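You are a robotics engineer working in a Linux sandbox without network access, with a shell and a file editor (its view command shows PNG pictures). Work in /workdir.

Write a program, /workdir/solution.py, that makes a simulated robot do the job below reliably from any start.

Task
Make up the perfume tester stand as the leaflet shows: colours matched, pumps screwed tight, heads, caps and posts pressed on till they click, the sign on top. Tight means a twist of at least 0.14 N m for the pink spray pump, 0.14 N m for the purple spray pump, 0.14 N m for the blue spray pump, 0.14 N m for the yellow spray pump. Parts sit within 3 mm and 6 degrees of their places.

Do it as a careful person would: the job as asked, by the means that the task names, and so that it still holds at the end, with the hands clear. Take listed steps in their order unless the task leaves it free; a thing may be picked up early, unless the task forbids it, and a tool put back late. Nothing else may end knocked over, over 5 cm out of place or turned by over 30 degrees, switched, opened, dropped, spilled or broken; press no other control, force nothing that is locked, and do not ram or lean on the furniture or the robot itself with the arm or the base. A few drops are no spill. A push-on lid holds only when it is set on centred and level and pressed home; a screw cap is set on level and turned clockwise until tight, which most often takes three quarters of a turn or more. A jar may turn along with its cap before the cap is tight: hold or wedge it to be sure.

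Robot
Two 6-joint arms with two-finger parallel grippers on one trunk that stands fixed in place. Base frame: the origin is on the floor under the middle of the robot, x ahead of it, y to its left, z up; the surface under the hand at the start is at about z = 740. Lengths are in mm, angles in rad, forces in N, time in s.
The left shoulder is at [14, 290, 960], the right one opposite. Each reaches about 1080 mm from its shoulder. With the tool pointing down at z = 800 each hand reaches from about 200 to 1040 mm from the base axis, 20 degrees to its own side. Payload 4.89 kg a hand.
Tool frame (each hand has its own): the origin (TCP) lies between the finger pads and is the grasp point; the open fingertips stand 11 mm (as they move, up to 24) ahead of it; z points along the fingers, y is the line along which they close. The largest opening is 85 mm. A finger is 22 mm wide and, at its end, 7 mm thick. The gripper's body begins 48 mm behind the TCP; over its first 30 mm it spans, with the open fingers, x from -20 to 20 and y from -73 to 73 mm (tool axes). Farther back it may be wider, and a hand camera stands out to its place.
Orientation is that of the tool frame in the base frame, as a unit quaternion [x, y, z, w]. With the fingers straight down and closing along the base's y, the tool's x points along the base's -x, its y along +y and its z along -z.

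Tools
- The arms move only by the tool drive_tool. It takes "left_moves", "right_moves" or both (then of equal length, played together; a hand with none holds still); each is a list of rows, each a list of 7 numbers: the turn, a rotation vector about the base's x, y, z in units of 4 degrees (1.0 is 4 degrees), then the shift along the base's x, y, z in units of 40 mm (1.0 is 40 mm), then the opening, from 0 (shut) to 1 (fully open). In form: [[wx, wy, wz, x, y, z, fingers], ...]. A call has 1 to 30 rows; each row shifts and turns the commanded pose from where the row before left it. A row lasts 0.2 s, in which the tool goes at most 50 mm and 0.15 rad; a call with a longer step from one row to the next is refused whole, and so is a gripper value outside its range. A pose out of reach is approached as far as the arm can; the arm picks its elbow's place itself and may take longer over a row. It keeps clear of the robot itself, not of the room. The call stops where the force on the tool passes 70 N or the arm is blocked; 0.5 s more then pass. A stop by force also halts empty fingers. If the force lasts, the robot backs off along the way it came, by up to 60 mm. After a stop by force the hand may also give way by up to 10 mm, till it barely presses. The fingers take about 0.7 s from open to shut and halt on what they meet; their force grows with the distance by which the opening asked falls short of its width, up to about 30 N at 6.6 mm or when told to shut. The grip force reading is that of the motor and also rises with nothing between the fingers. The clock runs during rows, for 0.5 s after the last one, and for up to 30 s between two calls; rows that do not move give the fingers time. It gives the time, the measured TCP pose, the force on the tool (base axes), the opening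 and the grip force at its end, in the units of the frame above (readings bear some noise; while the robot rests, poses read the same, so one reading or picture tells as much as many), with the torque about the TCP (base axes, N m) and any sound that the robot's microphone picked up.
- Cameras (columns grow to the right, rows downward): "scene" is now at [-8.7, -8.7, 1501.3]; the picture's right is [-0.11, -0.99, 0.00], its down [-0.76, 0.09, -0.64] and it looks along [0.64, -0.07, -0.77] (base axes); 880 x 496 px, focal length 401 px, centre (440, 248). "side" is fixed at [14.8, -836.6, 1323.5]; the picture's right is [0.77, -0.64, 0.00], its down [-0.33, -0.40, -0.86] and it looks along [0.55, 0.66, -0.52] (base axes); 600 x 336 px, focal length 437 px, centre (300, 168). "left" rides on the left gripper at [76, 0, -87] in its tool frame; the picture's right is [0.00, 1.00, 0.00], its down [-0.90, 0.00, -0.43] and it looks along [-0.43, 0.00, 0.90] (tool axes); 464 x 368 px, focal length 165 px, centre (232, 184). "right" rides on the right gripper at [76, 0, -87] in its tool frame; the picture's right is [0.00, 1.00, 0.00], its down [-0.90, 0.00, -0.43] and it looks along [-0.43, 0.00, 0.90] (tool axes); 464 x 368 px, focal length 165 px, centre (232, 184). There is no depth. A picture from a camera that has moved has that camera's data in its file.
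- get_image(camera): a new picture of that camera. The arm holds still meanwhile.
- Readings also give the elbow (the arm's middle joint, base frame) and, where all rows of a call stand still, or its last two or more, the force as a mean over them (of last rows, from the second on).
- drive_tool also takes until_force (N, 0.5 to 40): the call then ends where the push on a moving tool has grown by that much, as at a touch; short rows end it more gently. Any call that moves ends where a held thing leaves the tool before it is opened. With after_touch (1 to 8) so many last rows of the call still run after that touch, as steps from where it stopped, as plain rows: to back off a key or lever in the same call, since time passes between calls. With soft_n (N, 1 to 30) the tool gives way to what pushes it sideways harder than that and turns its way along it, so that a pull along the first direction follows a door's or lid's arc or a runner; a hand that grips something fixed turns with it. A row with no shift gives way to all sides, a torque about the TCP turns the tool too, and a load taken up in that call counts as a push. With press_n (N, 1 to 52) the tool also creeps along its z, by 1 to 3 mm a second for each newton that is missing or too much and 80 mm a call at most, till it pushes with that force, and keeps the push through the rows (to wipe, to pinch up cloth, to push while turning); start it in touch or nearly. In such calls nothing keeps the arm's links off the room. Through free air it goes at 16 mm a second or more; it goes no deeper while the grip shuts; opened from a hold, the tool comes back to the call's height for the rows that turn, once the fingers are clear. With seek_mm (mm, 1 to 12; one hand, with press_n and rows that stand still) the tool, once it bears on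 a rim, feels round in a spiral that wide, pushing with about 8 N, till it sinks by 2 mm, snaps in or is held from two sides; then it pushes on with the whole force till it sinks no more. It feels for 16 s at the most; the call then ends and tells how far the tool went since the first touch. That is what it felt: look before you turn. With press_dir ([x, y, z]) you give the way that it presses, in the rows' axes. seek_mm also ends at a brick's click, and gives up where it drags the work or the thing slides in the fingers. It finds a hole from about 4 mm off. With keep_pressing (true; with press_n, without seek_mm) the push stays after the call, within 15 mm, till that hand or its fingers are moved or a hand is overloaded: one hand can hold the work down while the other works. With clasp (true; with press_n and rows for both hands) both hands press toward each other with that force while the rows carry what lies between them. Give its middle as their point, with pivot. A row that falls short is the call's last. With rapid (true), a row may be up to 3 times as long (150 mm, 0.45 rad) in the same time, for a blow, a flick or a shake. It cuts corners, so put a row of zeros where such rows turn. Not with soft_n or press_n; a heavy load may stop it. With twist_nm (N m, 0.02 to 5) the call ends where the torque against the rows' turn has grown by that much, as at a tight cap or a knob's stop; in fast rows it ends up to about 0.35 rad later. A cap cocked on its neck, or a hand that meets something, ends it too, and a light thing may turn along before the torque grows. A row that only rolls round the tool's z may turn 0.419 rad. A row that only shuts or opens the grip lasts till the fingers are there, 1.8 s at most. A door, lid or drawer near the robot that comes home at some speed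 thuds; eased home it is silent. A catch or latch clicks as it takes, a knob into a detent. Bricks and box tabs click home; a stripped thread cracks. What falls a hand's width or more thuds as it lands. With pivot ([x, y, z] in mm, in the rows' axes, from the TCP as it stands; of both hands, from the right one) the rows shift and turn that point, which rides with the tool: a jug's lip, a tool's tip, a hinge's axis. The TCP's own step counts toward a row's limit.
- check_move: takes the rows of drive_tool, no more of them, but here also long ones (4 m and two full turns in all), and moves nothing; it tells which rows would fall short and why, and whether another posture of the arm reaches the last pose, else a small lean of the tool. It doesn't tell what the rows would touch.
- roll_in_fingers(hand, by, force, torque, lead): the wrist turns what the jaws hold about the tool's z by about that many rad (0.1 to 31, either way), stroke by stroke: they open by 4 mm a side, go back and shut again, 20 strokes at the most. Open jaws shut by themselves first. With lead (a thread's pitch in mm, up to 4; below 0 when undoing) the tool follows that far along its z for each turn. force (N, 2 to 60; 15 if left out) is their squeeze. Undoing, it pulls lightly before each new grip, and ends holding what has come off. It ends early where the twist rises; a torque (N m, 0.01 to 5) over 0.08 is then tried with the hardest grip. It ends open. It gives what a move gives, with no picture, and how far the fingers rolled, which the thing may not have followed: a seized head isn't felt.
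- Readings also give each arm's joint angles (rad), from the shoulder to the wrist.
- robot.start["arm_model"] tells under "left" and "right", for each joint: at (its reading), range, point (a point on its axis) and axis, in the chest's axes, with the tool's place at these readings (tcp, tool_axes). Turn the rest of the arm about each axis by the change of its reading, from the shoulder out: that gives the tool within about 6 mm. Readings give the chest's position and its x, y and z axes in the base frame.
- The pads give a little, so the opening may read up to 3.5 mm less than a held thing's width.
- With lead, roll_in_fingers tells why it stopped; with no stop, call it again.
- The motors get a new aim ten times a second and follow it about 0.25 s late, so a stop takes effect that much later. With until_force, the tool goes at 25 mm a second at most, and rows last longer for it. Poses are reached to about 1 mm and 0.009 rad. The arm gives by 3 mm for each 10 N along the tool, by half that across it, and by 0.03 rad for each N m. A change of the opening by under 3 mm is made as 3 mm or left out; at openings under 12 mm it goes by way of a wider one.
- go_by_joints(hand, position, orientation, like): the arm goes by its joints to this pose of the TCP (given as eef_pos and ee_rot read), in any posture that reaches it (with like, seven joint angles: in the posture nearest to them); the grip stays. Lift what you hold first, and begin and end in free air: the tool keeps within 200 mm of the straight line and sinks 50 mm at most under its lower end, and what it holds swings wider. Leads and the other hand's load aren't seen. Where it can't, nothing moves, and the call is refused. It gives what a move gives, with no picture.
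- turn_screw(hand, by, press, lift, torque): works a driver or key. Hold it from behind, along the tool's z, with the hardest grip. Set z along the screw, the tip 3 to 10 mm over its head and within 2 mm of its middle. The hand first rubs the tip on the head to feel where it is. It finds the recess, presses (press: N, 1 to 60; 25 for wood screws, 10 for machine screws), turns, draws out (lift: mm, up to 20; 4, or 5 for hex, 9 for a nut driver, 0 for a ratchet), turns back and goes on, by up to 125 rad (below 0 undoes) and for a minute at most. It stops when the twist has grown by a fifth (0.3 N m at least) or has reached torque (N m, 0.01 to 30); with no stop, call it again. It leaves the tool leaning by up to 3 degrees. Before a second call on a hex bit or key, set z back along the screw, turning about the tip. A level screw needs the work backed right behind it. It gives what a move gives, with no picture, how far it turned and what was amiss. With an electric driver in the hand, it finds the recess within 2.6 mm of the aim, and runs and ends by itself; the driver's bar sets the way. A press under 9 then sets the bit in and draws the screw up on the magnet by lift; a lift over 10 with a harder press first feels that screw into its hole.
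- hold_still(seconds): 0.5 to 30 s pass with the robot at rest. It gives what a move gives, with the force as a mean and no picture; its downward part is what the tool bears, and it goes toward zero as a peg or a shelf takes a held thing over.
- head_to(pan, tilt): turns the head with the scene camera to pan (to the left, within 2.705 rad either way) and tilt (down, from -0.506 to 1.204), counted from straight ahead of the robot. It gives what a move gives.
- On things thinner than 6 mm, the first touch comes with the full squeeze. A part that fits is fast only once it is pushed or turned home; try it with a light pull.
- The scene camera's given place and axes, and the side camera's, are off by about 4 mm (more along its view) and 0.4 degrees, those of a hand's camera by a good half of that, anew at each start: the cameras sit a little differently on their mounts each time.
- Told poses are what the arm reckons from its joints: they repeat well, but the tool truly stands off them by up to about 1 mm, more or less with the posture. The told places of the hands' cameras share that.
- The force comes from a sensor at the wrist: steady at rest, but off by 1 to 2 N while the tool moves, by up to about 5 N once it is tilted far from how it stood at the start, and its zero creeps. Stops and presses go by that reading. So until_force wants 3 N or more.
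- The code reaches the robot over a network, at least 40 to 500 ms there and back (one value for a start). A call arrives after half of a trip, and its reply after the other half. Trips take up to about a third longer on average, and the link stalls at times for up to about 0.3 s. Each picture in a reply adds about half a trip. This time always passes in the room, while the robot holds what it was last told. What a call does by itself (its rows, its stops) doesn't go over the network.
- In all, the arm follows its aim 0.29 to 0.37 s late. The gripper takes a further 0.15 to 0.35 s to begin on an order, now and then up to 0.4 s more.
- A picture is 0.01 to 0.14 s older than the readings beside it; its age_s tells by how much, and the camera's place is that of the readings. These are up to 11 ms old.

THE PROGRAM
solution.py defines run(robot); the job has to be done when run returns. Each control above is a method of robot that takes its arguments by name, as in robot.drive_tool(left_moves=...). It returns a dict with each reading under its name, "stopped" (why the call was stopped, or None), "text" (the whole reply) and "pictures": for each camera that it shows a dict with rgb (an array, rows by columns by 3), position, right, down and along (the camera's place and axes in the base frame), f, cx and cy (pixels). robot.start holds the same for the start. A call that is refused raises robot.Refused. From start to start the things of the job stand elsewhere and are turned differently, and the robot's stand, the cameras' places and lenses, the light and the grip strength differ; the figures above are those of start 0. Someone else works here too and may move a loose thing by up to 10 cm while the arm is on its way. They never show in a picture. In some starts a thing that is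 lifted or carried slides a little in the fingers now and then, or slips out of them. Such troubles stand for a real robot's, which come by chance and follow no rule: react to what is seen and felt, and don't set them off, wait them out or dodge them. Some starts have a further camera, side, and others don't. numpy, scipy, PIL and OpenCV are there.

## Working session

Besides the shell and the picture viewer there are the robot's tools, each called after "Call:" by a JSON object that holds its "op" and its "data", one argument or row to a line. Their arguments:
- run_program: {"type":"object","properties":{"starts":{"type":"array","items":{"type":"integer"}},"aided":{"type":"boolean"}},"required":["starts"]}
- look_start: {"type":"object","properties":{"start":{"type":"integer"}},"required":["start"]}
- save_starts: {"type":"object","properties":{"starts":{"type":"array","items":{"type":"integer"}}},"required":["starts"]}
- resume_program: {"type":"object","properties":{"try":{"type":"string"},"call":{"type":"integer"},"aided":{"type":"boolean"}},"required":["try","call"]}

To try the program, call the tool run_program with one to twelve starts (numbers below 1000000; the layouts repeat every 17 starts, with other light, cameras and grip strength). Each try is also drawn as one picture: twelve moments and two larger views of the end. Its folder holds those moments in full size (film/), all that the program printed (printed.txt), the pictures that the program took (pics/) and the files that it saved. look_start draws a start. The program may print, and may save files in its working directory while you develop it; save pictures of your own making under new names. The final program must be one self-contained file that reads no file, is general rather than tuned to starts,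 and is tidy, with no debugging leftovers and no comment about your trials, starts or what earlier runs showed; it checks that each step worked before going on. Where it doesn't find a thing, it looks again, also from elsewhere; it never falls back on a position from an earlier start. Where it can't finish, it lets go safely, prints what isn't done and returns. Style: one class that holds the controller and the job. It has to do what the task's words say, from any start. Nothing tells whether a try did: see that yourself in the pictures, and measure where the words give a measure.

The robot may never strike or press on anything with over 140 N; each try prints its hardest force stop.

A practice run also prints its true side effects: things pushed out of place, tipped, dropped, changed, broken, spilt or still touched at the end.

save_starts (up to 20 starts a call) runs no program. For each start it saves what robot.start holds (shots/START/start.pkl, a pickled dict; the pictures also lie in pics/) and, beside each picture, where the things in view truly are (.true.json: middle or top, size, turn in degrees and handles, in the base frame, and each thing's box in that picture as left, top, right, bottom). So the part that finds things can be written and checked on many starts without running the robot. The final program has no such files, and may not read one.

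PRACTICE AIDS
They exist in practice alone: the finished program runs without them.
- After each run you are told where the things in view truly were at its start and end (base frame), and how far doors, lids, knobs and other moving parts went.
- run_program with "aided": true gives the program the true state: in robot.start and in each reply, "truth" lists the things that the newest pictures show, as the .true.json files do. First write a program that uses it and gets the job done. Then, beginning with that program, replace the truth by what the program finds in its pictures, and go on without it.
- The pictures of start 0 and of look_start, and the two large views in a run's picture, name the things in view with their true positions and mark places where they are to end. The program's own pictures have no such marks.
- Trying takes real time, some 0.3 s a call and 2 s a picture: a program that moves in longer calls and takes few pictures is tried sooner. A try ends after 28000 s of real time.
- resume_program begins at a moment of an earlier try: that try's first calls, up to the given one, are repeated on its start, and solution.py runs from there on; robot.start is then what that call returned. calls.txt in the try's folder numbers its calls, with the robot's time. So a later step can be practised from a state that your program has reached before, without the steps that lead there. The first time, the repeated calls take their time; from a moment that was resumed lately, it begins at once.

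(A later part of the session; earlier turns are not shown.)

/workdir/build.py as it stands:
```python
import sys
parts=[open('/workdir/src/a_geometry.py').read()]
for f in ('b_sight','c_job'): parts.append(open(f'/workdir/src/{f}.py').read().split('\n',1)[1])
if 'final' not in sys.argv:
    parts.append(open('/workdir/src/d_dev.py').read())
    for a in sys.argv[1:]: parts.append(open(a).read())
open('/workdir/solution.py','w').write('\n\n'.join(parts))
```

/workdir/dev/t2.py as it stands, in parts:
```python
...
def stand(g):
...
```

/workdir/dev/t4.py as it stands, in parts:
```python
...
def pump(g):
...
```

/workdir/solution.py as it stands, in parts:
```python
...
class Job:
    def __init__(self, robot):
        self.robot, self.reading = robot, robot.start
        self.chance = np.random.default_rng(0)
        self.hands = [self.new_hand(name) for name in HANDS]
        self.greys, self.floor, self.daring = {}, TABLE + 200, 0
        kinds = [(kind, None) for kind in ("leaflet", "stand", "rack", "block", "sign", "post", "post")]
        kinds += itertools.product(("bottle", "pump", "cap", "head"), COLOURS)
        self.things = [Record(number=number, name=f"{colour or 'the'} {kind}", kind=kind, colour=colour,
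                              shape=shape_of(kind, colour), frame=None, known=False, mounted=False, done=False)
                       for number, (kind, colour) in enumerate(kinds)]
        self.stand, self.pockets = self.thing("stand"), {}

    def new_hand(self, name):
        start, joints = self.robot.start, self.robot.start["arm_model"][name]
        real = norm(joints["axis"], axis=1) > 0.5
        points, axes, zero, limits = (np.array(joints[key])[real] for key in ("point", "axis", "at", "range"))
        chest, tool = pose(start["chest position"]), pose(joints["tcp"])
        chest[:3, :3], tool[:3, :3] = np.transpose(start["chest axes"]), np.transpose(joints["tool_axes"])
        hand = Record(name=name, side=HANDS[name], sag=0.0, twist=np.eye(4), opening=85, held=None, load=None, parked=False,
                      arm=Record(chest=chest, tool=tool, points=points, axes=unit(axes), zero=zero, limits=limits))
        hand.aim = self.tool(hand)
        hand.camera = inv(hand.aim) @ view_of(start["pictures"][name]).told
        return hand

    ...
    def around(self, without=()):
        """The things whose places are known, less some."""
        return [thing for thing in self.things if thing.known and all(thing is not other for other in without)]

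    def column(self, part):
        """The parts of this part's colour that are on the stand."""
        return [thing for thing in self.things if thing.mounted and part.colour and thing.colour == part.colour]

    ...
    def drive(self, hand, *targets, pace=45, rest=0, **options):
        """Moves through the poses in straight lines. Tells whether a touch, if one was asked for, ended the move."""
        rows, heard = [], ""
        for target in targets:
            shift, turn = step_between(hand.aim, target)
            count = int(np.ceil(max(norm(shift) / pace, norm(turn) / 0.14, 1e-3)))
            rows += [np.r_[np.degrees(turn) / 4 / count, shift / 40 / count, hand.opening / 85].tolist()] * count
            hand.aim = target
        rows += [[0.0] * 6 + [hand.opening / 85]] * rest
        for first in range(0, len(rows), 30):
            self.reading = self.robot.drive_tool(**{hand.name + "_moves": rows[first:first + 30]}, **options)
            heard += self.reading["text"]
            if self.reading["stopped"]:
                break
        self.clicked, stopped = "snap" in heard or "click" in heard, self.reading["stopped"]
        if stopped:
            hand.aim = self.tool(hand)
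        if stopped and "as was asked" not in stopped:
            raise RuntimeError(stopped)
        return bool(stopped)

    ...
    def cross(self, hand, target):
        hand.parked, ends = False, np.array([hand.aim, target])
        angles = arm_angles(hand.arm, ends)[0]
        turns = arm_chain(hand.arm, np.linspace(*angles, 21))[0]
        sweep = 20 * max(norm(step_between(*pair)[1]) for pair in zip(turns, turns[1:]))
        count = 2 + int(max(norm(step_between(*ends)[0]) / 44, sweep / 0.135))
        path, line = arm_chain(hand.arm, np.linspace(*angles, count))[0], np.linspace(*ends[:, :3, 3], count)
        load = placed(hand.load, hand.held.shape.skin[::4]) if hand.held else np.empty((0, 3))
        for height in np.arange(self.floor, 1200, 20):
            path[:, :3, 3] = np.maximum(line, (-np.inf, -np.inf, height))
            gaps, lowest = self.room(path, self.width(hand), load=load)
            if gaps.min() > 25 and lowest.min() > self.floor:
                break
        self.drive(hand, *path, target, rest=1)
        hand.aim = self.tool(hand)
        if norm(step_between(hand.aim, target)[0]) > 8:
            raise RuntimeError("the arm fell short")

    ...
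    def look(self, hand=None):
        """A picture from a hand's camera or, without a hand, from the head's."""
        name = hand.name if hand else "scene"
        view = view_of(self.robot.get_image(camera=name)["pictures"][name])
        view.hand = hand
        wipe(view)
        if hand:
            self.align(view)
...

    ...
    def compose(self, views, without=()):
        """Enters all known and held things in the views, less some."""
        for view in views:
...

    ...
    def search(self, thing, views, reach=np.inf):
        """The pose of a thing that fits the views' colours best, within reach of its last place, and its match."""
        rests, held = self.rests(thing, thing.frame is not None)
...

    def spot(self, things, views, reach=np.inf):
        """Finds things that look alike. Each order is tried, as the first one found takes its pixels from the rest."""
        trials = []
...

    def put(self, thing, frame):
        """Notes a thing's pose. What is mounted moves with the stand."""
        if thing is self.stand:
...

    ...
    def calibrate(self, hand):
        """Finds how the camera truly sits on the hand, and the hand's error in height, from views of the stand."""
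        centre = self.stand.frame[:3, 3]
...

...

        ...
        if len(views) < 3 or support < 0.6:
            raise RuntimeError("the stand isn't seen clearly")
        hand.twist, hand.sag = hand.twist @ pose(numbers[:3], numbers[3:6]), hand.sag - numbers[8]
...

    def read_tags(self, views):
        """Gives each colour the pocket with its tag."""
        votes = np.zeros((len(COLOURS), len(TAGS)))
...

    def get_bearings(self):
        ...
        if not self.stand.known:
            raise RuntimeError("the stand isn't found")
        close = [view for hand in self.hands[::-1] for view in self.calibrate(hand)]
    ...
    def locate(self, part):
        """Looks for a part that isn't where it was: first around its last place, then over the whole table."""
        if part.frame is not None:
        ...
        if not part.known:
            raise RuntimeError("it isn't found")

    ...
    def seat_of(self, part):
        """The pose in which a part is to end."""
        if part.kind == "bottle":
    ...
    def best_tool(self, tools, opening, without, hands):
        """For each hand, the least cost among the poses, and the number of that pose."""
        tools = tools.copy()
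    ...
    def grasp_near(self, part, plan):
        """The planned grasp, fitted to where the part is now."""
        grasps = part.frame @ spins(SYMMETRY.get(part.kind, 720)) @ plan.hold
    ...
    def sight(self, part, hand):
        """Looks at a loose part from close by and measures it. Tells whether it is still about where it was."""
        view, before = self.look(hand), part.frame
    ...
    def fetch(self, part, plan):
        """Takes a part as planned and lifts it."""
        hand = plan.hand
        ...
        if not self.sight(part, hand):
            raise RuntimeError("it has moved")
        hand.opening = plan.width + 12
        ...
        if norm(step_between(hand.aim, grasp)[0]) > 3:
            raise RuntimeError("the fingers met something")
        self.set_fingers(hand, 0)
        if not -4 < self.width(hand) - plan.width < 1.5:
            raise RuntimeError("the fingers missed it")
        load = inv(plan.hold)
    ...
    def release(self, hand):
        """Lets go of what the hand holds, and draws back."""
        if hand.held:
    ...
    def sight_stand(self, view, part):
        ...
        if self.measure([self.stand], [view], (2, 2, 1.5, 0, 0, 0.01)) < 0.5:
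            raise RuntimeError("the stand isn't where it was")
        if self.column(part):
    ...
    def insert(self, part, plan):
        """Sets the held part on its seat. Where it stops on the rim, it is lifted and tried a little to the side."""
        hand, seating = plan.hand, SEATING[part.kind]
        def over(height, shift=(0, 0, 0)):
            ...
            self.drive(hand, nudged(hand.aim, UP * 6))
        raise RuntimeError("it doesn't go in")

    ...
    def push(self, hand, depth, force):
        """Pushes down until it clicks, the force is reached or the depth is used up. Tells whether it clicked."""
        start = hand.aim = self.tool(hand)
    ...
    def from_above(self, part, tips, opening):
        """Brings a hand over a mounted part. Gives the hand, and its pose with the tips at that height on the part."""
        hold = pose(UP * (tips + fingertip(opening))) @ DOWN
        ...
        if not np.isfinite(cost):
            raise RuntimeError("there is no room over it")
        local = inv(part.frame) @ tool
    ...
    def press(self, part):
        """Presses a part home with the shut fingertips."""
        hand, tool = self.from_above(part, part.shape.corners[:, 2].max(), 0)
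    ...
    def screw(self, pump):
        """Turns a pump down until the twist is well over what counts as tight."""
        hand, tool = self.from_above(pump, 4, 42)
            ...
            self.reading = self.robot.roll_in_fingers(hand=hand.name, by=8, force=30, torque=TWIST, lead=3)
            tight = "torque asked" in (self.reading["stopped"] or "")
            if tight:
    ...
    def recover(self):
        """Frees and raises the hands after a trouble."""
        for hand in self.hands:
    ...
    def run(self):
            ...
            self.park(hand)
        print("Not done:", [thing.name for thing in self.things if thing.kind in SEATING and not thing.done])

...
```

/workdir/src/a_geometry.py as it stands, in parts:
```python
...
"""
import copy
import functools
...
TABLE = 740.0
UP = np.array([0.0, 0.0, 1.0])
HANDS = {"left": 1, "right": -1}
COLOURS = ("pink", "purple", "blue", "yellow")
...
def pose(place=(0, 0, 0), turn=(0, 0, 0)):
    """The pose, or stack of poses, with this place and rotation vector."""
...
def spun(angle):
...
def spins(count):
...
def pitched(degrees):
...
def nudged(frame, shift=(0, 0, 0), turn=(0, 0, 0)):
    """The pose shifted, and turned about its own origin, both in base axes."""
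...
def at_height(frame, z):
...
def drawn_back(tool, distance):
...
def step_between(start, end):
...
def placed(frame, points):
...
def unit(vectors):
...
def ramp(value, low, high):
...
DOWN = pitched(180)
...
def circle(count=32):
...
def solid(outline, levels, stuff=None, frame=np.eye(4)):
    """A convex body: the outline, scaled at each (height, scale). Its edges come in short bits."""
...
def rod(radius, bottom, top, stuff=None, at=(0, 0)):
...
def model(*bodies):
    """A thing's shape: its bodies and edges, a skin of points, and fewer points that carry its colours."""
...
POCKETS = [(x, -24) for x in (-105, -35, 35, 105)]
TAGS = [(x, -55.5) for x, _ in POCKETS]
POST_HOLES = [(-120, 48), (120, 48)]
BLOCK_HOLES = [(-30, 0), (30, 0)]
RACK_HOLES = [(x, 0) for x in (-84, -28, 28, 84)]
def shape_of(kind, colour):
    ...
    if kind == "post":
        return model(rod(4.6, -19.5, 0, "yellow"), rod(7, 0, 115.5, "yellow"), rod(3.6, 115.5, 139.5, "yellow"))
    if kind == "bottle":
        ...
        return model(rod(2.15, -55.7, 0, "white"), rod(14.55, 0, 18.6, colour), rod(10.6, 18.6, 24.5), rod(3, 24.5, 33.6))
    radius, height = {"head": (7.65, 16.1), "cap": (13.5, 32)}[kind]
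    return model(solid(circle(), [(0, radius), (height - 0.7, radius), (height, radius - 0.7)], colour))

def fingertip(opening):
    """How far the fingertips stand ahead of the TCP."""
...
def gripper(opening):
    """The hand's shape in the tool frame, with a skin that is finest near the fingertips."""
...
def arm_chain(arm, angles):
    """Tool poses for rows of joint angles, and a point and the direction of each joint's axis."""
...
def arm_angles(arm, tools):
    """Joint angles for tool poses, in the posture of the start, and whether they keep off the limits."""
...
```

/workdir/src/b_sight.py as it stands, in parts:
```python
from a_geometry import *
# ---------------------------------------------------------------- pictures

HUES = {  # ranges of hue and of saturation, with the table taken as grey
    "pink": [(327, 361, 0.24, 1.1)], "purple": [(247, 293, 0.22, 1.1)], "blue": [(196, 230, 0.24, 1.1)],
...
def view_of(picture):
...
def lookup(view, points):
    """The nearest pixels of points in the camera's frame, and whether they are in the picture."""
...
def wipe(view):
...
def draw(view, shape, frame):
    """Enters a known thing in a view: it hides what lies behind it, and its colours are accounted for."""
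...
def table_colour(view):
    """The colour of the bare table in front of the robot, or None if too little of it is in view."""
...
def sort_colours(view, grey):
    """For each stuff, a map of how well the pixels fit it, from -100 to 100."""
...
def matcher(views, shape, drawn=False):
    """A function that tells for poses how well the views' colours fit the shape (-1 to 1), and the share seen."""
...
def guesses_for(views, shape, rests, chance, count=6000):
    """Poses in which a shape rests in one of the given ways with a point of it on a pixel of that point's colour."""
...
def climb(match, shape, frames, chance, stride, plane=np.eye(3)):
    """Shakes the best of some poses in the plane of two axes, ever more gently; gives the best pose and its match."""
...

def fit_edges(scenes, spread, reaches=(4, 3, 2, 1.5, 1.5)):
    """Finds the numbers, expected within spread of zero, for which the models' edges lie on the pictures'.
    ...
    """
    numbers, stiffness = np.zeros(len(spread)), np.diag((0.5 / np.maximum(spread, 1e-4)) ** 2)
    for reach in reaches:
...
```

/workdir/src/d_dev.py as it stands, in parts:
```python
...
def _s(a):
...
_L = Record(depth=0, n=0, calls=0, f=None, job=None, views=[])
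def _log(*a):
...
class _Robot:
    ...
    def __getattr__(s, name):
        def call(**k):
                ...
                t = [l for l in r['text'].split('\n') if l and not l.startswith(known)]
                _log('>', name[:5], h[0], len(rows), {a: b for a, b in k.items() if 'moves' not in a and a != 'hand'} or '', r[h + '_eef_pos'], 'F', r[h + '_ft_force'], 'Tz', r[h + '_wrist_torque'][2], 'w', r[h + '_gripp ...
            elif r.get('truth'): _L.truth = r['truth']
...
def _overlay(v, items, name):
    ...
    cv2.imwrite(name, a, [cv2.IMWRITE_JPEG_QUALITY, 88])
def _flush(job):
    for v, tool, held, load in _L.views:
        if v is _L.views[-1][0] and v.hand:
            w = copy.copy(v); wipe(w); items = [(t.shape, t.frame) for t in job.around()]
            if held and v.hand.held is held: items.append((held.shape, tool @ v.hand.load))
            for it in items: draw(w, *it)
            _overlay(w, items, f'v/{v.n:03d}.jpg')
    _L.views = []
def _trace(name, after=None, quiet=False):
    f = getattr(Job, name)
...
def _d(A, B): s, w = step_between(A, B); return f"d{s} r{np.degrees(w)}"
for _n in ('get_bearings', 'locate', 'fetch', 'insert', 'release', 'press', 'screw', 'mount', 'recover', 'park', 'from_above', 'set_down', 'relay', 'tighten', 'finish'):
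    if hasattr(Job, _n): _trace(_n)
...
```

```bash
cd /workdir; ls /tmp/*.py; tail -45 runs/009_start0/solution.py | cut -c1-220; head -c 3500 runs/009_start0/printed.txt; head -5 runs/009_start0/calls.txt | cut -c1-300
```

```text
/tmp/a.py
/tmp/b.py
/tmp/x.py
for _n in ('plan', 'search', 'push', 'height', 'inspect', 'sight'):
    if hasattr(Job, _n): _trace(_n, quiet=True)
_trace('measure', lambda s, a, r, pre: a[0][0].frame if pre is None else _d(pre, a[0][0].frame) + ' ' + _s(a[0][0].frame), True)
_trace('measure_load', lambda s, a, r, pre: a[0].load if pre is None else _d(pre @ inv(pre) @ pose(UP * 15), a[0].load @ inv(pre) @ pose(UP * 15)), True)
_trace('calibrate', lambda s, a, r, pre: 0 if pre is None else f"{_d(np.eye(4), a[0].twist)} sag {a[0].sag:.2f} {_s(s.stand.frame)}", True)
_look, _drive = Job.look, Job.drive
def _look2(self, hand=None):
    v = _look(self, hand); v.n = _L.n; _L.n += 1; _log('look', v.n)
    _L.views.append((v, hand and hand.aim, hand and hand.held, hand and hand.load))
    _pk.dump(dict(png=cv2.imencode('.png', v.rgb)[1], told=v.told, frame=v.frame, focal=v.focal, centre=v.centre, hand=hand and hand.name, tool=hand and hand.aim, width=hand and self.width(hand), held=hand and hand.held 
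    return v
def _drive2(self, *a, **k):
    _flush(self); return _drive(self, *a, **k)
Job.look, Job.drive = _look2, _drive2
def run(robot):
    _os.makedirs('v', exist_ok=True); _L.f = open('log.txt', 'w'); t0 = _time.time()
    job = _L.job = Job(_Robot(robot))
    try: job.run()
    except Exception: _log(_tb.format_exc()); print(_tb.format_exc()[-600:])
    _log('END real', round(_time.time() - t0), 'cpu', round(_time.process_time()))


def run(robot):
    p0=np.array(robot.start['right_eef_pos']); c=np.zeros(3); out=[]
    def go(d,n=1,rest=1,**k):
        nonlocal c
        d=np.array(d,float); c=c+d
        r=robot.drive_tool(right_moves=[[0,0,0,*(d/40/n).tolist(),1]]*n+[[0,0,0,0,0,0,1]]*rest,**k)
        out.append(str(np.array(r['right_eef_pos'])-p0-c))
    def line(t): print(t,' '.join(out).replace('  ',' ')); out.clear()
    for _ in range(3): go((0,0,0))
    line('zero')
    for ax in range(3):
        for s in (1,1,1,1,1,1,-1,-1,-1,-1,-1,-1): go(np.eye(3)[ax]*.25*s)
        line(f'ax{ax}')
    for _ in range(6): go((0,0,-3))
    line('down3')
    for _ in range(6): go((0,0,-3),3)
    line('down3x3')
    for _ in range(6): go((0,0,-3),3,0,until_force=5)
    line('down3x3 uf')
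    for s in (1,-1,1,-1,1,1): go((0,2*s,0),1,6)
    line('y2 rest6')
    for s in (1,-1,1,-1,1,1): go((0,2*s,0),10,0)
    line('y2 slow')
zero [-0.2 -0.1 0. ] [-0.2 -0.1 0. ] [-0.2 -0.1 0.1]
ax0 [-0.45 -0.1  0. ] [-0.7 -0.1 0. ] [-0.95 -0.1  0. ] [ 0. -0.3 0.3] [-0.25 -0.3  0.3 ] [-0.5 -0.3 0.3] [-0.25 -0.3  0.3 ] [ 0. -0.3 0.3] [ 0.25 -0.3  0.3 ] [ 0.5 -0.3 0.3] [-0.35 0.  0.3 ] [-0.1 0.  0.3]
ax1 [-0.1 -0.25 0.3 ] [-0.1 -0.5 0.3] [-0.1 -0.75 0.3 ] [ 0.1 -0.3 0.3] [ 0.1 -0.55 0.3 ] [ 0.1 -0.8 0.3] [ 0.1 -0.55 0.3 ] [ 0.1 -0.3 0.3] [ 0.1 -0.05 0.3 ] [0.1 0.2 0.3] [ 0.  -0.25 0.3 ] [0. 0.1 0.3]
ax2 [0.  0.1 0.05] [ 0.  0. -0.2] [ 0.  0.  -0.45] [ 0. -0.1 0.4] [0.  0.  0.15] [ 0. -0.1 -0.1] [ 0.  -0.1  0.15] [0. 0. 0.4] [ 0.  -0.1  0.65] [ 0. -0.1 -0.1] [ 0.  -0.1  0.15] [ 0. -0.1 0.4]
down3 [-0.3 0.  0.2] [ 0.1 -0.3 0.2] [-0.1 -0.2 0.3] [-0.1 0.  0. ] [-0.3 0.2 0.2] [0. 0. 0.4]
down3x3 [ 0. -0.1 0.3] [ 0.1 -0.2 0.1] [-0.3 0.1 0. ] [ 0.1 0.1 -0.3] [ 0.1 -0.1 -0.2] [ 0.  0.1 -0.1]
down3x3 uf [ 0.2 -0.2 0.2] [0. 0. 0.5] [0.1 0.1 0.7] [-0.1 -0.1 0.6] [0. 0.4 0.6] [0.2 0.2 0.3]
y2 rest6 [ 0.1 -1.  0.4] [0.2 0. 0.4] [ 0.2 -0.8 0.5] [0.3 0.2 0.6] [ 0.2 -0.9 0.6] [0. 0. 0.5]
y2 slow [ 0.3 -0.3 0.5] [-0.2 -0.2 0.5] [ 0.2 -0.1 0.4] [-0.2 -0.1 0.5] [-0.1 0.  0.8] [0.4 0. 0.6]
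1 1.2 s drive_tool
2 2.6 s drive_tool
3 3.9 s drive_tool
4 5.3 s drive_tool
5 6.6 s drive_tool
```

```bash
cd /workdir; cp -r src /tmp/src_v1; python - <<'EOF'
import re
a=open('src/a_geometry.py').read()
a=a.replace('''model(rod(4.6, -19.5, 0, "yellow"), rod(7, 0, 115.5, "yellow"), rod(3.6, 115.5, 139.5, "yellow"))''','''model(rod(4.6, -19.5, 0, "yellow"), rod(6.7, 0, 115.2, "yellow"), rod(3.7, 115.2, 138.6, "yellow"))''')
a=a.replace('''    radius, height = {"head": (7.65, 16.1), "cap": (13.5, 32)}[kind]
    return model(solid(circle(), [(0, radius), (height - 0.7, radius), (height, radius - 0.7)], colour))''','''    radius, height, bore = {"head": (7.65, 16.1, 3.3), "cap": (13.5, 32, 11.2)}[kind]
    return model(solid(circle(), [(0, radius), (height - 0.7, radius), (height, radius - 0.7)], colour),
                 rod(bore, -0.15, 0.1))''')
open('src/a_geometry.py','w').write(a)
b=open('src/b_sight.py').read()
b=b.replace('''def fit_edges(scenes, spread, reaches=(4, 3, 2, 1.5, 1.5)):''','''def fit_edges(scenes, spread, numbers, reaches=(4, 3, 2, 1.5, 1.5)):''')
b=b.replace('''    numbers, stiffness = np.zeros(len(spread)), np.diag((0.5 / np.maximum(spread, 1e-4)) ** 2)''','''    stiffness = np.diag((0.5 / np.maximum(spread, 1e-4)) ** 2)''')
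b+='''

def fit_body(views, things, spread, pivot, start=np.eye(4)):
    """The change of pose that fits things, as one body, to the views' edges, and the share of edge confirmed.

    The spread tells how far they may shift along and turn about the pivot's axes.
    """
    def change(numbers):
        return pivot @ pose(numbers[:3], numbers[3:]) @ inv(pivot)

    def scenes(numbers):
        moved = change(numbers)
        return [(view, thing.shape, inv(view.frame) @ moved @ thing.frame) for view in views for thing in things]

    numbers, support = fit_edges(scenes, spread, np.hstack(step_between(np.eye(4), inv(pivot) @ start @ pivot)))
    return change(numbers), support
'''
open('src/b_sight.py','w').write(b)
EOF
cat > src/c_job.py <<'EOF'
from b_sight import *
# ---------------------------------------------------------------- the job

SEATING = {  # heights over the seat at the last look, on the rim and at rest; the force to feel with and to click
    "bottle": Record(gap=48, rim=22, rest=0, feel=10, push=0),
    "pump": Record(gap=80, rim=13, rest=8, feel=4, push=0),
    "head": Record(gap=45, rim=10, rest=5.5, feel=4, push=30),
    "cap": Record(gap=45, rim=6, rest=1.5, feel=4, push=32),
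    "post": Record(gap=42, rim=19.5, rest=2, feel=10, push=45),
    "sign": Record(gap=45, rim=24, rest=0, feel=6, push=0)}
HOLDS = {  # the height on the part, the tool's lean from its axis, how far the tips pass it, the width, the cost
    "bottle": [(55, 0, 7, 36, 0), (55, -45, 9, 36, 3), (55, 45, 9, 36, 3), (55, 90, 14, 36, 4)],
    "pump": [(13, 0, 9, 29.4, 0), (13, -45, 7, 29.4, 1), (12, 90, 9, 29.4, 3), (13, 45, 7, 29.4, 5)],
    "head": [(12, 0, 8, 15.8, 0), (7, -45, -0.5, 15.8, 4), (7, 45, -0.5, 15.8, 4), (12, 90, 6, 15.8, 4),
             (9, -135, -0.5, 15.8, 6), (9, 135, -0.5, 15.8, 6)],
    "cap": [(24, 0, 12, 27.4, 0), (20, -45, 6, 27.4, 4), (20, 45, 6, 27.4, 4), (18, 90, 10, 27.4, 4),
            (12, -135, 6, 27.4, 6), (12, 135, 6, 27.4, 6)],
    "post": [(125, 0, 8, 7.9, 0), (70, 90, 5.5, 14, 4)],
    "sign": [(40, 0, 15, 18, 0), (40, -45, 10, 18, 4), (40, 45, 10, 18, 4)]}
LYING = {"bottle": 18.2, "pump": 14.7, "head": 7.9, "cap": 13.7, "post": 7}
SYMMETRY = {"bottle": 4, "sign": 2}
TWIST = 0.2
APPROACH = 45
FOUND = 0.12
TRIES = 7


class Job:
    def __init__(self, robot):
        self.robot, self.reading = robot, robot.start
        self.chance = np.random.default_rng(0)
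        self.hands = [self.new_hand(name) for name in HANDS]
        self.greys, self.floor, self.daring, self.clicked = {}, TABLE + 200, 0, False
        kinds = [(kind, None) for kind in ("leaflet", "stand", "rack", "block", "sign", "post", "post")]
        kinds += itertools.product(("bottle", "pump", "cap", "head"), COLOURS)
        self.things = [Record(name=f"{colour or 'the'} {kind}", kind=kind, colour=colour, shape=shape_of(kind, colour),
                              frame=None, known=False, upset=False, mounted=False, fast=False, done=False, tries=0)
                       for kind, colour in kinds]
        self.stand, self.pockets = self.thing("stand"), {}

    def new_hand(self, name):
        start, joints = self.robot.start, self.robot.start["arm_model"][name]
        real = norm(joints["axis"], axis=1) > 0.5
        points, axes, zero, limits = (np.array(joints[key])[real] for key in ("point", "axis", "at", "range"))
        chest, tool = pose(start["chest position"]), pose(joints["tcp"])
        chest[:3, :3], tool[:3, :3] = np.transpose(start["chest axes"]), np.transpose(joints["tool_axes"])
        arm = Record(chest=chest, tool=tool, points=points, axes=unit(axes), zero=zero, limits=limits)
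        hand = Record(name=name, side=HANDS[name], arm=arm, sag=0.0, twist=np.eye(4), opening=85, parked=False,
                      held=None, load=None)
        hand.aim = self.tool(hand)
        hand.camera = inv(hand.aim) @ view_of(start["pictures"][name]).told
        return hand

    def all_of(self, kind):
        return [thing for thing in self.things if thing.kind == kind]

    def thing(self, kind, colour=None):
        return next(thing for thing in self.all_of(kind) if thing.colour == colour)

    def around(self, without=()):
        """The things whose places are known, less some."""
        return [thing for thing in self.things if thing.known and all(thing is not other for other in without)]

    def column(self, part):
        """The parts of this part's colour that are on the stand."""
        return [thing for thing in self.things if thing.mounted and part.colour and thing.colour == part.colour]

    def holder(self, part):
        return next((hand for hand in self.hands if hand.held is part), None)

    def seat_of(self, part):
        """The pose in which a part is to end."""
        if part.kind == "post":
            return self.stand.frame @ pose((*POST_HOLES[part is self.all_of("post")[0]], 30))
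        if part.kind == "sign":
            return self.stand.frame @ pose((0, POST_HOLES[0][1], 145.3))
        height = {"bottle": 8, "pump": 80, "head": 108, "cap": 98.7}[part.kind]
        return self.stand.frame @ pose((*self.pockets[part.colour], height))

    # ------------------------------------------------------------ moving

    def tool(self, hand):
        turn = Rotation.from_quat(self.reading[hand.name + "_ee_rot"]).as_rotvec()
        return pose(self.reading[hand.name + "_eef_pos"] + UP * hand.sag, turn)

    def width(self, hand):
        return self.reading[hand.name + "_gripper_width"]

    def drive(self, hand, *targets, pace=45, rest=0, **options):
        """Moves through poses in straight lines. Tells whether a touch, if one was asked for, ended the move.

        Rows count from the commanded pose, which can't be read. So hand.aim keeps its account, and is drawn
        toward the readings after moves that are long enough for the arm to have followed them closely.
        """
        rows, step = [], np.zeros(3)
        for target in targets:
            step, turn = step_between(hand.aim, target)
            count = int(np.ceil(max(norm(step) / pace, norm(turn) / 0.14, 1e-3)))
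            rows += [np.r_[np.degrees(turn) / 4 / count, step / 40 / count, hand.opening / 85].tolist()] * count
            hand.aim = target
        rows += [[0.0] * 6 + [hand.opening / 85]] * rest
        for first in range(0, len(rows), 30):
            self.reading = self.robot.drive_tool(**{hand.name + "_moves": rows[first:first + 30]}, **options)
            self.clicked |= "snap" in self.reading["text"] or "click" in self.reading["text"]
            if stopped := self.reading["stopped"]:
                break
        shift, turn = step_between(hand.aim, self.tool(hand))
        if stopped and "as was asked" not in stopped:
            raise RuntimeError(stopped)
        if stopped:
            hand.aim = nudged(hand.aim, unit(step) * (shift @ unit(step)))
        elif norm(step) > 3.5:
            hand.aim = nudged(hand.aim, shift / 2, turn / 2)
        return bool(stopped)

    def set_fingers(self, hand, opening):
        hand.opening = min(opening, 85)
        self.drive(hand, rest=2)

    def cloud(self, without=()):
        skins = [placed(thing.frame, thing.shape.skin) for thing in self.around(without)]
        return cKDTree(np.vstack([np.zeros((1, 3))] + skins), balanced_tree=False)

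    def room(self, tools, opening, without=(), load=np.empty((0, 3))):
        """For each pose, the least gap from the hand and its load to the things around, and its lowest point."""
        points = placed(tools, np.vstack([gripper(round(opening)).skin, load]))
        gaps = self.cloud(without).query(points, distance_upper_bound=30)[0].min(1)
        return np.minimum(gaps, 30), points[..., 2].min(1)

    def strain(self, hand, tools, without=()):
        """For each pose, how awkward it is for the arm: infinite out of reach or if the wrist would hit something."""
        angles, reached = arm_angles(hand.arm, tools)
        joints = arm_chain(hand.arm, angles)[1]
        wrist = np.stack([drawn_back(tools, 242)[:, :3, 3], joints[:, 4], joints[:, 3],
                          0.75 * joints[:, 3] + 0.25 * joints[:, 2]], 1)
        gaps = np.minimum(self.cloud(without).query(wrist, distance_upper_bound=100)[0], wrist[..., 2] - TABLE).min(1)
        fits = reached & (gaps > 72) & (abs(hand.side * wrist[..., 1] - 160) < 640).all(1)
        cost = (3 * ramp(gaps, 100, 72) + 2 * ramp(abs(angles[:, 5]), 1.8, 3) + 2 * ramp(angles[:, 2], 0.9, 0.3)
                + 4 * ramp(abs(angles[:, 4] - np.pi / 2), 0.8, 1.5) + 2 * ramp(-hand.side * tools[:, 1, 3], 0, 400))
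        return np.where(fits, cost, np.inf)

    def travel(self, hand, target):
        """Goes to a pose with the other hand out of the way."""
        for other in self.hands:
            if other is not hand and not other.parked:
                self.park(other)
        self.cross(hand, target)

    def cross(self, hand, target):
        """Goes up, across over all things, and down to a pose, turning the way that the joints do."""
        hand.parked, ends = False, np.array([hand.aim, target])
        angles = arm_angles(hand.arm, ends)[0]
        turns = arm_chain(hand.arm, np.linspace(*angles, 21))[0]
        sweep = 20 * max(norm(step_between(*pair)[1]) for pair in zip(turns, turns[1:]))
        count = 2 + int(max(norm(step_between(*ends)[0]) / 44, sweep / 0.135))
        path, line = arm_chain(hand.arm, np.linspace(*angles, count))[0], np.linspace(*ends[:, :3, 3], count)
        load = placed(hand.load, hand.held.shape.skin[::4]) if hand.held else np.empty((0, 3))
        for height in np.arange(self.floor, 1200, 20):
            path[:, :3, 3] = np.maximum(line, (-np.inf, -np.inf, height))
            gaps, lowest = self.room(path, self.width(hand), load=load)
            if gaps.min() > 25 and lowest.min() > self.floor:
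                break
        self.drive(hand, *path, target, rest=1)
        if norm(step_between(self.tool(hand), target)[0]) > 8:
            raise RuntimeError("the arm fell short")

    def park(self, hand):
        self.cross(hand, nudged(DOWN, (330, 600 * hand.side, 1080), UP * 0.5 * hand.side))
        hand.parked = True

    # ------------------------------------------------------------ seeing

    def look(self, hand=None):
        """A picture from a hand's camera or, without a hand, from the head's."""
        name = hand.name if hand else "scene"
        view = view_of(self.robot.get_image(camera=name)["pictures"][name])
        view.hand = hand
        wipe(view)
        if hand:
            self.align(view)
            view.tool = nudged(view.told @ inv(hand.camera), UP * hand.sag)
            draw(view, gripper(round(self.width(hand))), view.tool)
            view.hand_depth = view.depth
            if hand.held:
                hand.held.frame = view.tool @ hand.load
        grey, greys = table_colour(view), self.greys.setdefault(name, [])
        if grey is not None:
            greys.append(grey)
        sort_colours(view, np.median(greys, 0) if greys else np.full(3, 90.0))
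        return view

    def align(self, view):
        if view.hand:
            view.frame = nudged(view.told @ view.hand.twist, UP * view.hand.sag)

    def compose(self, views, without=()):
        """Enters all known and held things in the views, less some."""
        held = [hand.held for hand in self.hands if hand.held and all(hand.held is not other for other in without)]
        for view in views:
            wipe(view)
            for thing in self.around(without) + held:
                draw(view, thing.shape, thing.frame)

    def rests(self, thing, upset):
        """The ways in which a thing may rest on the table."""
        lying = [pose(UP * LYING[thing.kind]) @ pitched(90)] if thing.kind in LYING else []
        rests = lying if thing.kind in ("pump", "post") else [np.eye(4)] + lying * upset
        if upset and thing.kind in ("head", "cap"):
            rests.append(pose(UP * thing.shape.corners[:, 2].max()) @ DOWN)
        if upset and thing.kind == "sign":
            rests.append(pose(UP * 9, (np.pi / 2, 0, 0)))
        return pose(UP * TABLE) @ np.array(rests)

    def berths(self, thing):
        """The poses that a thing would have in the holes of its holder."""
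        kind, holes, top = {"pump": ("rack", RACK_HOLES, 64), "post": ("block", BLOCK_HOLES, 25.5)}.get(
            thing.kind, (None, None, None))
        if kind and self.thing(kind).known:
            return self.thing(kind).frame @ pose([(*hole, top) for hole in holes])
        return []

    def search(self, thing, views, reach=np.inf):
        """The pose of a thing that fits the views' colours best, within reach of its last place, and its match."""
        frames = guesses_for(views, thing.shape, self.rests(thing, thing.upset), self.chance)
        allowed = (abs(frames[:, :2, 3] - (700, 0)) < (420, 750)).all(1)
        if thing.kind == "leaflet":
            allowed &= frames[:, 0, 0] > 0.9
        if thing.frame is not None:
            allowed &= norm(frames[:, :2, 3] - thing.frame[:2, 3], axis=1) < reach
        match, stride = matcher(views, thing.shape), np.ptp(thing.shape.corners, axis=0).max() / 12 + 2
        found = [(None, -1)]
        if allowed.any():
            found.append(climb(match, thing.shape, frames[allowed][:1500], self.chance, stride))
        if len(berths := self.berths(thing)):
            frame, score = climb(match, thing.shape, berths, self.chance, 2)
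            found.append((frame, score + 0.1))
        return max(found, key=lambda one: one[1])

    def spot(self, things, views, reach=np.inf):
        """Finds things that look alike. Each order is tried, as the first one found takes its pixels from the rest."""
        trials = []
        for order in itertools.permutations(things):
            trial, copies = [], [copy.copy(view) for view in views]
            for view in copies:
                view.depth, view.spent = view.depth.copy(), copy.deepcopy(view.spent)
            for thing in order:
                frame, score = self.search(thing, copies, reach)
                if score > FOUND:
                    trial.append((thing, frame, score))
                    for view in copies:
                        draw(view, thing.shape, frame)
            trials.append(trial)
        for thing, frame, _ in max(trials, key=lambda trial: sum(score for *_, score in trial)):
            self.put(thing, frame)
            if thing.kind in ("stand", "rack", "block", "sign"):
                self.measure(thing, [view for view in views if view.hand], (4, 4, 0, 0, 0, 0.05))
            for view in views:
                draw(view, thing.shape, thing.frame)

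    def spot_missing(self, views, reach=np.inf):
        """Searches the views for the things whose places aren't known, but for those that may have fallen over."""
        self.compose(views)
        for thing in self.things[1:]:
            if not (thing.known or thing.upset or self.holder(thing)):
                twins = [self.thing("cap", thing.colour)] if thing.kind == "pump" else []
                large = thing.kind in ("stand", "rack", "block", "sign")
                self.spot([thing] + [twin for twin in twins if not twin.known],
                          [view for view in views if view.hand or large], reach)

    def put(self, thing, frame):
        """Notes a thing's pose. What is mounted moves with the stand."""
        if thing is self.stand:
            for part in self.things:
                if part.mounted:
                    part.frame = frame @ inv(thing.frame) @ part.frame
        thing.frame, thing.known = frame, True

    def lose(self, part):
        part.known, part.mounted, part.fast, part.upset = False, False, False, True

    def measure(self, thing, views, spread):
        """Corrects a thing's pose by its edges in views composed without it. Gives the share of edge confirmed."""
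        change, support = fit_body(views, [thing], spread, pose(thing.frame[:3, 3]))
        if support > 0.3:
            self.put(thing, change @ thing.frame)
        return support

    def confirm(self, part, view, spread, pivot, plane=np.eye(3)):
        """Fits a part by its edges, both from its noted pose and from where its colours lie.

        Gives its pose, the share of edge confirmed and the match of the colours.
        """
        self.compose([view], [part])
        match, fits = matcher([view], part.shape), []
        coloured = climb(match, part.shape, part.frame[None], self.chance, 3.5, plane)[0]
        for start, trust in ((part.frame, 0.1), (coloured, 0)):
            change, support = fit_body([view], [part], spread, pivot, start @ inv(part.frame))
            score = match((change @ part.frame)[None])[0][0]
            fits.append((trust + support + 0.3 * score, change @ part.frame, support, score))
        return max(fits, key=lambda fit: fit[0])[1:]

    def refresh(self, view):
        """Notes which loose things have left their places, as far as the view shows, and looks for them nearby."""
        self.compose([view])
        for thing in self.around()[1:]:
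            (score,), (share,) = matcher([view], thing.shape, drawn=True)(thing.frame[None])
            if share > 0.45 and score < -0.6 and not thing.mounted:
                thing.known = False
        self.spot_missing([view], 130)

    def sweep(self, hand, stations):
        """Pictures from the stations or from a little above them, as far as the hand gets there."""
        views = []
        for tool in stations:
            tools = pose(np.outer(np.arange(6) * 25, UP)) @ tool
            load = placed(hand.load, hand.held.shape.skin[::4]) if hand.held else np.empty((0, 3))
            usable = np.isfinite(self.strain(hand, tools)) & (self.room(tools, 85, load=load)[0] > 25)
            if usable.any():
                self.travel(hand, tools[usable][0])
                views.append(self.look(hand))
        return views

    def survey(self, shift=(0, 0, 0)):
        """Pictures of the whole table."""
        views = []
        for hand, lanes in zip(self.hands, ((400, 80), (-560, -250))):
            places = [(x, lanes[0], 990) for x in (500, 680, 860)] + [(x, lanes[1], 990) for x in (860, 680, 500)]
            views += self.sweep(hand, pose(np.add(places, shift)) @ DOWN)
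        return views

    def circle_round(self, place, z):
        """Pictures of a place from all sides."""
        hand = self.hands[int(place[1] < -50)]
        hand.opening, centre = 85, np.clip(place[:2], (400, -680), (920, 600))
        return self.sweep(hand, pose((*centre, z)) @ spun(np.radians([-135, -45, 45, 135])) @ pose((-15, 0, 0)) @ DOWN)

    def calibrate(self, hand):
        """Finds how the camera truly sits on the hand, and the hand's error in height, from views of the stand."""
        stand, (x, y) = self.stand, self.stand.frame[:2, 3]
        bearing = np.arctan2(y - 420 * hand.side, x - 60) + 0.2 * hand.side
        sides = (-135, 0, 20), (-45, 0, 20), (-45, 35, 80), (45, 35, 80), (45, 0, 20), (135, 0, 20)
        views = self.sweep(hand, [pose((x, y, 950), UP * (bearing + np.radians(yaw))) @ pose((out, 0, 0))
                                  @ pitched(180 + lean) for yaw, lean, out in sides])
        self.compose(views, [stand])
        self.put(stand, climb(matcher(views, stand.shape), stand.shape, stand.frame[None], self.chance, 5)[0])

        def scenes(numbers):
            frame = nudged(stand.frame, numbers[6:9], UP * numbers[9])
            return [(view, stand.shape, inv(view.frame @ pose(numbers[:3], numbers[3:6])) @ frame) for view in views]

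        spread = 4, 4, 6, 0.01, 0.01, 0.01, 4, 4, 2, 0.02
        numbers, support = fit_edges(scenes, spread, np.zeros(10), (5, 4, 3, 2, 1.5, 1.5))
        if len(views) < 3 or support < 0.6:
            raise RuntimeError("the stand isn't seen clearly")
        hand.twist, hand.sag = hand.twist @ pose(numbers[:3], numbers[3:6]), hand.sag - numbers[8]
        hand.aim = nudged(hand.aim, -UP * numbers[8])
        self.put(stand, nudged(stand.frame, numbers[6:9] * (1, 1, 0), UP * numbers[9]))
        return views

    def read_tags(self, views):
        """Gives each colour the pocket with its tag."""
        votes, tags = 0.0, placed(self.stand.frame, np.c_[TAGS, np.full(len(TAGS), 30)])
        for view in views:
            pixels, inside = lookup(view, placed(inv(view.frame), tags))
            votes += np.array([view.maps[colour][pixels] * inside for colour in COLOURS], float)
        order = max(itertools.permutations(range(len(TAGS))), key=lambda order: np.trace(votes[:, order]))
        self.pockets = {colour: POCKETS[index] for colour, index in zip(COLOURS, order)}

    def get_bearings(self):
        """Finds the stand, checks the cameras against it, and finds all else."""
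        for thing in self.things:
            thing.known, thing.frame = False, None
        for hand in self.hands:
            self.park(hand)
        views = [self.look()]
        self.spot([self.thing("leaflet")], views)
        views += self.survey(self.daring * self.chance.uniform(-20, 20, 3) * (1, 1, 0))
        self.compose(views)
        self.spot([self.stand], views)
        if not self.stand.known:
            raise RuntimeError("the stand isn't found")
        close = [view for hand in self.hands[::-1] for view in self.calibrate(hand)]
        for view in views + close:
            self.align(view)
        self.read_tags(close)
        self.spot_missing(views + close[::3])
        self.floor = TABLE + 100

    def locate(self, part):
        """Looks for a part that isn't where it was: first around its last place, then over the whole table."""
        for shift in (None, (0, 0, 0), (60, 110, 20))[part.frame is None:]:
            views = self.survey(shift) if shift else self.circle_round(part.frame[:3, 3], 960)
            self.spot_missing(views, np.inf if shift else 300)
            if part.upset and self.on_seat(part, views):
                return
            if not part.known:
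                self.spot([part], views)
            if part.known:
                return self.examine(part)
        part.upset = True
        raise RuntimeError("it isn't found")

    def on_seat(self, part, views):
        """Tells whether a lost part has come to rest on its seat, and notes it if so."""
        there = Record(shape=part.shape, frame=nudged(self.seat_of(part), UP * SEATING[part.kind].rest))
        change, support = fit_body(views, [there], (0.5, 0.5, 4, 0, 0, 0), pose(there.frame[:3, 3]))
        if support > 0.4 and matcher(views, part.shape)((change @ there.frame)[None])[0][0] > 0:
            part.frame, part.known, part.mounted, part.upset = change @ there.frame, True, True, False
        return part.mounted

    def examine(self, part):
        """Finds from close by which way up a part rests."""
        middle = placed(part.frame, part.shape.corners.mean(0)[None])[0]
        views = self.circle_round(middle, 880)
        self.compose(views, [part])
        match, fits = matcher(views, part.shape), []
        centre = part.shape.corners.mean(0)
        starts = [part.frame[None]]
        for rest in self.rests(part, True):
            frames = spins(24) @ rest
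            starts.append(nudged(frames, (middle - placed(frames, centre[None])[:, 0]) * (1, 1, 0)))
        found = [climb(match, part.shape, frames, self.chance, 4)[0] for frames in starts]
        found += [pose(place) @ spun(np.pi) @ pose(-place) @ frame for frame in found if abs(frame[2, 2]) < 0.5
                  for place in placed(frame, centre[None])]
        for frame in found:
            there = Record(shape=part.shape, frame=frame)
            change, support = fit_body(views, [there], (2, 2, 0, 0, 0, 0.05), pose(frame[:3, 3]))
            merit = support + match((change @ frame)[None])[0][0] + 0.04 * (frame[2, 2] > 0.9)
            fits.append((merit, change @ frame))
        part.frame, part.upset = max(fits, key=lambda fit: fit[0])[1], False

    # ------------------------------------------------------------ grasping

    def hold_costs(self, tools, opening, without):
        """For each pose, the cost of the squeeze there and on the way in for the open hand; infinite if too tight."""
        way = drawn_back(tools[:, None], np.array([0, 20, APPROACH])).reshape(-1, 4, 4)
        gaps, lowest = (values.reshape(-1, 3).min(1) for values in self.room(way, opening, without))
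        return np.where((gaps > 3) & (lowest > TABLE + 0.5), 6 * ramp(gaps, 10, 3) + 2 * ramp(gaps, 25, 10), np.inf)

    def best_tool(self, tools, opening, without, hands):
        """For each hand, the least cost among the poses, and the number of that pose."""
        costs = np.full((len(hands), len(tools)), np.inf)
        usable = np.flatnonzero(tools[:, 2, 2] < 0.1)
        if len(usable):
            both = np.vstack([tools[usable], drawn_back(tools[usable], 90)])
            costs[:, usable] = [self.strain(hand, both, without).reshape(2, -1).max(0) for hand in hands]
        usable = np.isfinite(costs).any(0)
        if usable.any():
            costs[:, usable] += self.hold_costs(tools[usable], opening, without)
        costs += self.daring * self.chance.random(costs.shape)
        return list(zip(costs.min(1), costs.argmin(1)))

    def turned(self, part, frames):
        """The poses together with those that look the same for this part."""
        return (np.reshape(frames, (-1, 1, 4, 4)) @ spins(SYMMETRY.get(part.kind, 24))).reshape(-1, 4, 4)

    def plan(self, part, goals):
        """The cheapest hand and grasp for taking a part to one of the goals, or None."""
        best = None
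        for height, lean, bite, width, cost in HOLDS[part.kind]:
            point = -28 * (part.kind == "sign"), 0, height
            hold = pose(point) @ pitched(180 + lean) @ pose(UP * (bite - fingertip(width)))
            grasps = self.turned(part, part.frame) @ hold
            grasps = grasps[(abs(grasps[:, 2, 1]) < 0.13) & (grasps[:, 2, 2] < 0.1)]
            if not len(grasps) or best and best.cost < cost:
                continue
            picks = self.best_tool(grasps, width + 12, [part], self.hands)
            drops = self.best_tool(self.turned(part, goals) @ hold, width + 9, [part] + self.column(part), self.hands)
            for hand, (pick_cost, pick), (drop_cost, _) in zip(self.hands, picks, drops):
                total = cost + pick_cost + drop_cost + 0.7 * hand.parked
                if total < (best.cost if best else np.inf):
                    best = Record(cost=total, hand=hand, hold=hold, width=width, grasp=grasps[pick])
        return best

    def spare_places(self, part):
        """Some poses in which a part could rest on the table, clear of all else."""
        rests = self.rests(part, True)[:2]
        frames = (pose(self.chance.uniform((540, -400, 0), (800, 350, 0), (200, 3)))
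                  @ spun(self.chance.uniform(0, 2 * np.pi, 200)) @ rests[np.arange(200) % len(rests)])
        gaps = self.cloud([part]).query(placed(frames, part.shape.skin[::10]))[0].min(1)
        return frames[np.argsort(-np.minimum(gaps, 70), kind="stable")[:12]]

    def grasp_near(self, part, plan):
        """The planned grasp, fitted to where the part is now."""
        grasps = part.frame @ spins(SYMMETRY.get(part.kind, 720)) @ plan.hold
        return grasps[np.argmax((grasps[:, :3, :3] * plan.grasp[:3, :3]).sum((1, 2)))]

    def sight(self, part, hand):
        """Looks at a loose part from close by and measures it. Tells whether it is still about where it was."""
        view, before = self.look(hand), part.frame
        frame, support, score = self.confirm(part, view, (3, 3, 0, 0, 0, 0.05), pose(before[:3, 3]))
        part.known = support > 0.3 and score > -0.35 and support + score > 0.3
        if part.known:
            part.frame = frame
        self.refresh(view)
        return part.known and norm(part.frame[:3, 3] - before[:3, 3]) < 10

    def fetch(self, part, plan):
        """Takes a part as planned and lifts it."""
        hand, grasp = plan.hand, plan.grasp
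        hand.opening = 85
        self.travel(hand, drawn_back(grasp, 100))
        for legs in ([(90, 10), (30, 5)], [(25, 5), (5, 5), (0, 2)]):
            if not self.sight(part, hand):
                raise RuntimeError("it has moved")
            grasp = self.grasp_near(part, plan)
            if hand.opening != plan.width + 12:
                self.set_fingers(hand, plan.width + 12)
            for back, pace in legs:
                if self.drive(hand, drawn_back(grasp, back), pace=pace, rest=1, until_force=5) and back:
                    self.lose(part)
                    raise RuntimeError("the fingers met something")
        self.set_fingers(hand, 0)
        if not -4 < self.width(hand) - plan.width < 1.5:
            self.lose(part)
            raise RuntimeError("the fingers missed it")
        hand.load = inv(self.tool(hand)) @ grasp @ inv(plan.hold)
        hand.held, hand.grip, part.known = part, self.width(hand), False
        self.measure_load(hand, self.look(hand), (2, 0.4, 0, 0.003, 0.005, 0.003))
        self.drive(hand, nudged(hand.aim, UP * 30), pace=10)

    def measure_load(self, hand, view, spread=(0.1, 0.3, 4, 0.003, 0.02, 0.003)):
        """Finds how the held part sits in the fingers. The spread is for level, across the fingers, and up."""
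        part, pivot = hand.held, view.tool @ pose(UP * 15)
        if abs(self.width(hand) - hand.grip) > 4:
            raise RuntimeError("it has slipped out")
        level = unit(np.cross(pivot[:3, 1], UP))
        pivot[:3, :3] = np.transpose([level, pivot[:3, 1], np.cross(level, pivot[:3, 1])])
        frame, support, _ = self.confirm(part, view, spread, pivot, pivot[:3, [2, 0, 1]].T)
        if support > 0.3:
            part.frame, hand.load = frame, inv(view.tool) @ frame

    def goal_for(self, hand, goals):
        """The goal, turned as the part allows, that is handiest for the way the part is held; or None."""
        part = hand.held
        goals = self.turned(part, goals)
        (cost, index), = self.best_tool(goals @ inv(hand.load), hand.grip + 9, [part] + self.column(part), [hand])
        return goals[index] if np.isfinite(cost) else None

    def release(self, hand):
        """Lets go of what the hand holds, and draws back."""
        if hand.held:
            self.put(hand.held, self.tool(hand) @ hand.load)
        hand.held = None
        if not hand.opening:
            self.set_fingers(hand, round(self.width(hand)) + 10)
        self.drive(hand, drawn_back(hand.aim, APPROACH), pace=15, rest=1)

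    def set_down(self, hand):
        """Puts the held part on the table, to be taken anew."""
        part = hand.held
        for _ in range(4):
            if (goal := self.goal_for(hand, self.spare_places(part))) is not None:
                break
        else:
            raise RuntimeError("there is no place to put it")
        self.travel(hand, nudged(goal, UP * 50) @ inv(hand.load))
        self.measure_load(hand, self.look(hand))
        for height, pace in ((40, 10), (10, 5), (-4, 1.5)):
            if self.drive(hand, nudged(goal, UP * height) @ inv(hand.load), pace=pace, until_force=4):
                break
        self.release(hand)
        self.put(part, goal)

    # ------------------------------------------------------------ assembling

    def sight_seat(self, view, part):
        """Measures the stand, and what a part goes on to, from close by. Gives the part's seat."""
        self.compose([view], [self.stand])
        if self.measure(self.stand, [view], (2, 2, 1.5, 0, 0, 0.01)) < 0.45:
            self.compose([view], [self.stand] + [thing for thing in self.things if thing.mounted])
            self.spot([self.stand], [view], 150)
            raise RuntimeError("the stand isn't where it was")
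        kinds = {"pump": ["bottle"], "head": ["pump"], "cap": ["pump", "head"]}.get(part.kind, [])
        below, seat = [self.thing(kind, part.colour) for kind in kinds], self.seat_of(part)
        self.compose([view], below)
        change, support = fit_body([view], below, (0.5, 0.5, 0, 0, 0, 0), pose(seat[:3, 3]))
        return change @ seat if support > 0.3 else seat

    def height(self, hand, seat):
        """How high the held part is over a seat."""
        return (self.tool(hand) @ hand.load - seat)[2, 3]

    def lower(self, hand, seat):
        """Lowers the held part toward a seat until it rests on something. Gives its height over the seat."""
        seating = SEATING[hand.held.kind]
        legs = [(max(self.height(hand, seat) - 4, seating.rim + 3), 4, 4), (seating.rim + 3, 4, seating.feel),
                (seating.rest - 3, 1.2, seating.feel)]
        for height, pace, force in legs:
            if self.drive(hand, nudged(seat, UP * height) @ inv(hand.load), pace=pace, rest=1, until_force=force):
                break
        return self.height(hand, seat)

    def insert(self, hand, goal):
        """Sets the held part on its seat. Where it stops on the rim, it is lifted and tried a little to the side."""
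        part, seating = hand.held, SEATING[hand.held.kind]
        seat, spin, self.clicked = goal, inv(self.seat_of(part)) @ goal, False
        self.travel(hand, nudged(seat, UP * (seating.gap + 10)) @ inv(hand.load))
        for gap in (seating.gap, None):
            view = self.look(hand)
            self.measure_load(hand, view)
            seat = self.sight_seat(view, part) @ spin
            if gap:
                self.drive(hand, nudged(seat, UP * gap) @ inv(hand.load), rest=1)
        shifts = np.vstack([np.zeros(3), 1.3 * spins(6)[[0, 3, 1, 4, 2, 5], :3, 0]])
        shifts += 0.3 * self.daring * self.chance.uniform(-1, 1, 3) * (1, 1, 0)
        inside, heights = (seating.rim + seating.rest) / 2, []
        for shift in shifts:
            heights.append(self.lower(hand, nudged(seat, shift)))
            if not inside < heights[-1] < seating.rim + 6:
                break
            self.drive(hand, nudged(hand.aim, UP * (seating.rim + 7 - heights[-1])))
        else:
            heights.append(self.lower(hand, nudged(seat, shifts[np.argmin(heights)])))
        if heights[-1] > max(inside, seating.rest + 6.5):
            raise RuntimeError("it doesn't go in")
        if seating.push and not self.push(hand, heights[-1] + 1, seating.push):
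            self.measure_load(hand, self.look(hand))
            if self.height(hand, seat) > 4:
                raise RuntimeError("it doesn't go on")
        part.mounted, part.fast = True, self.clicked if seating.push else part.kind != "pump"
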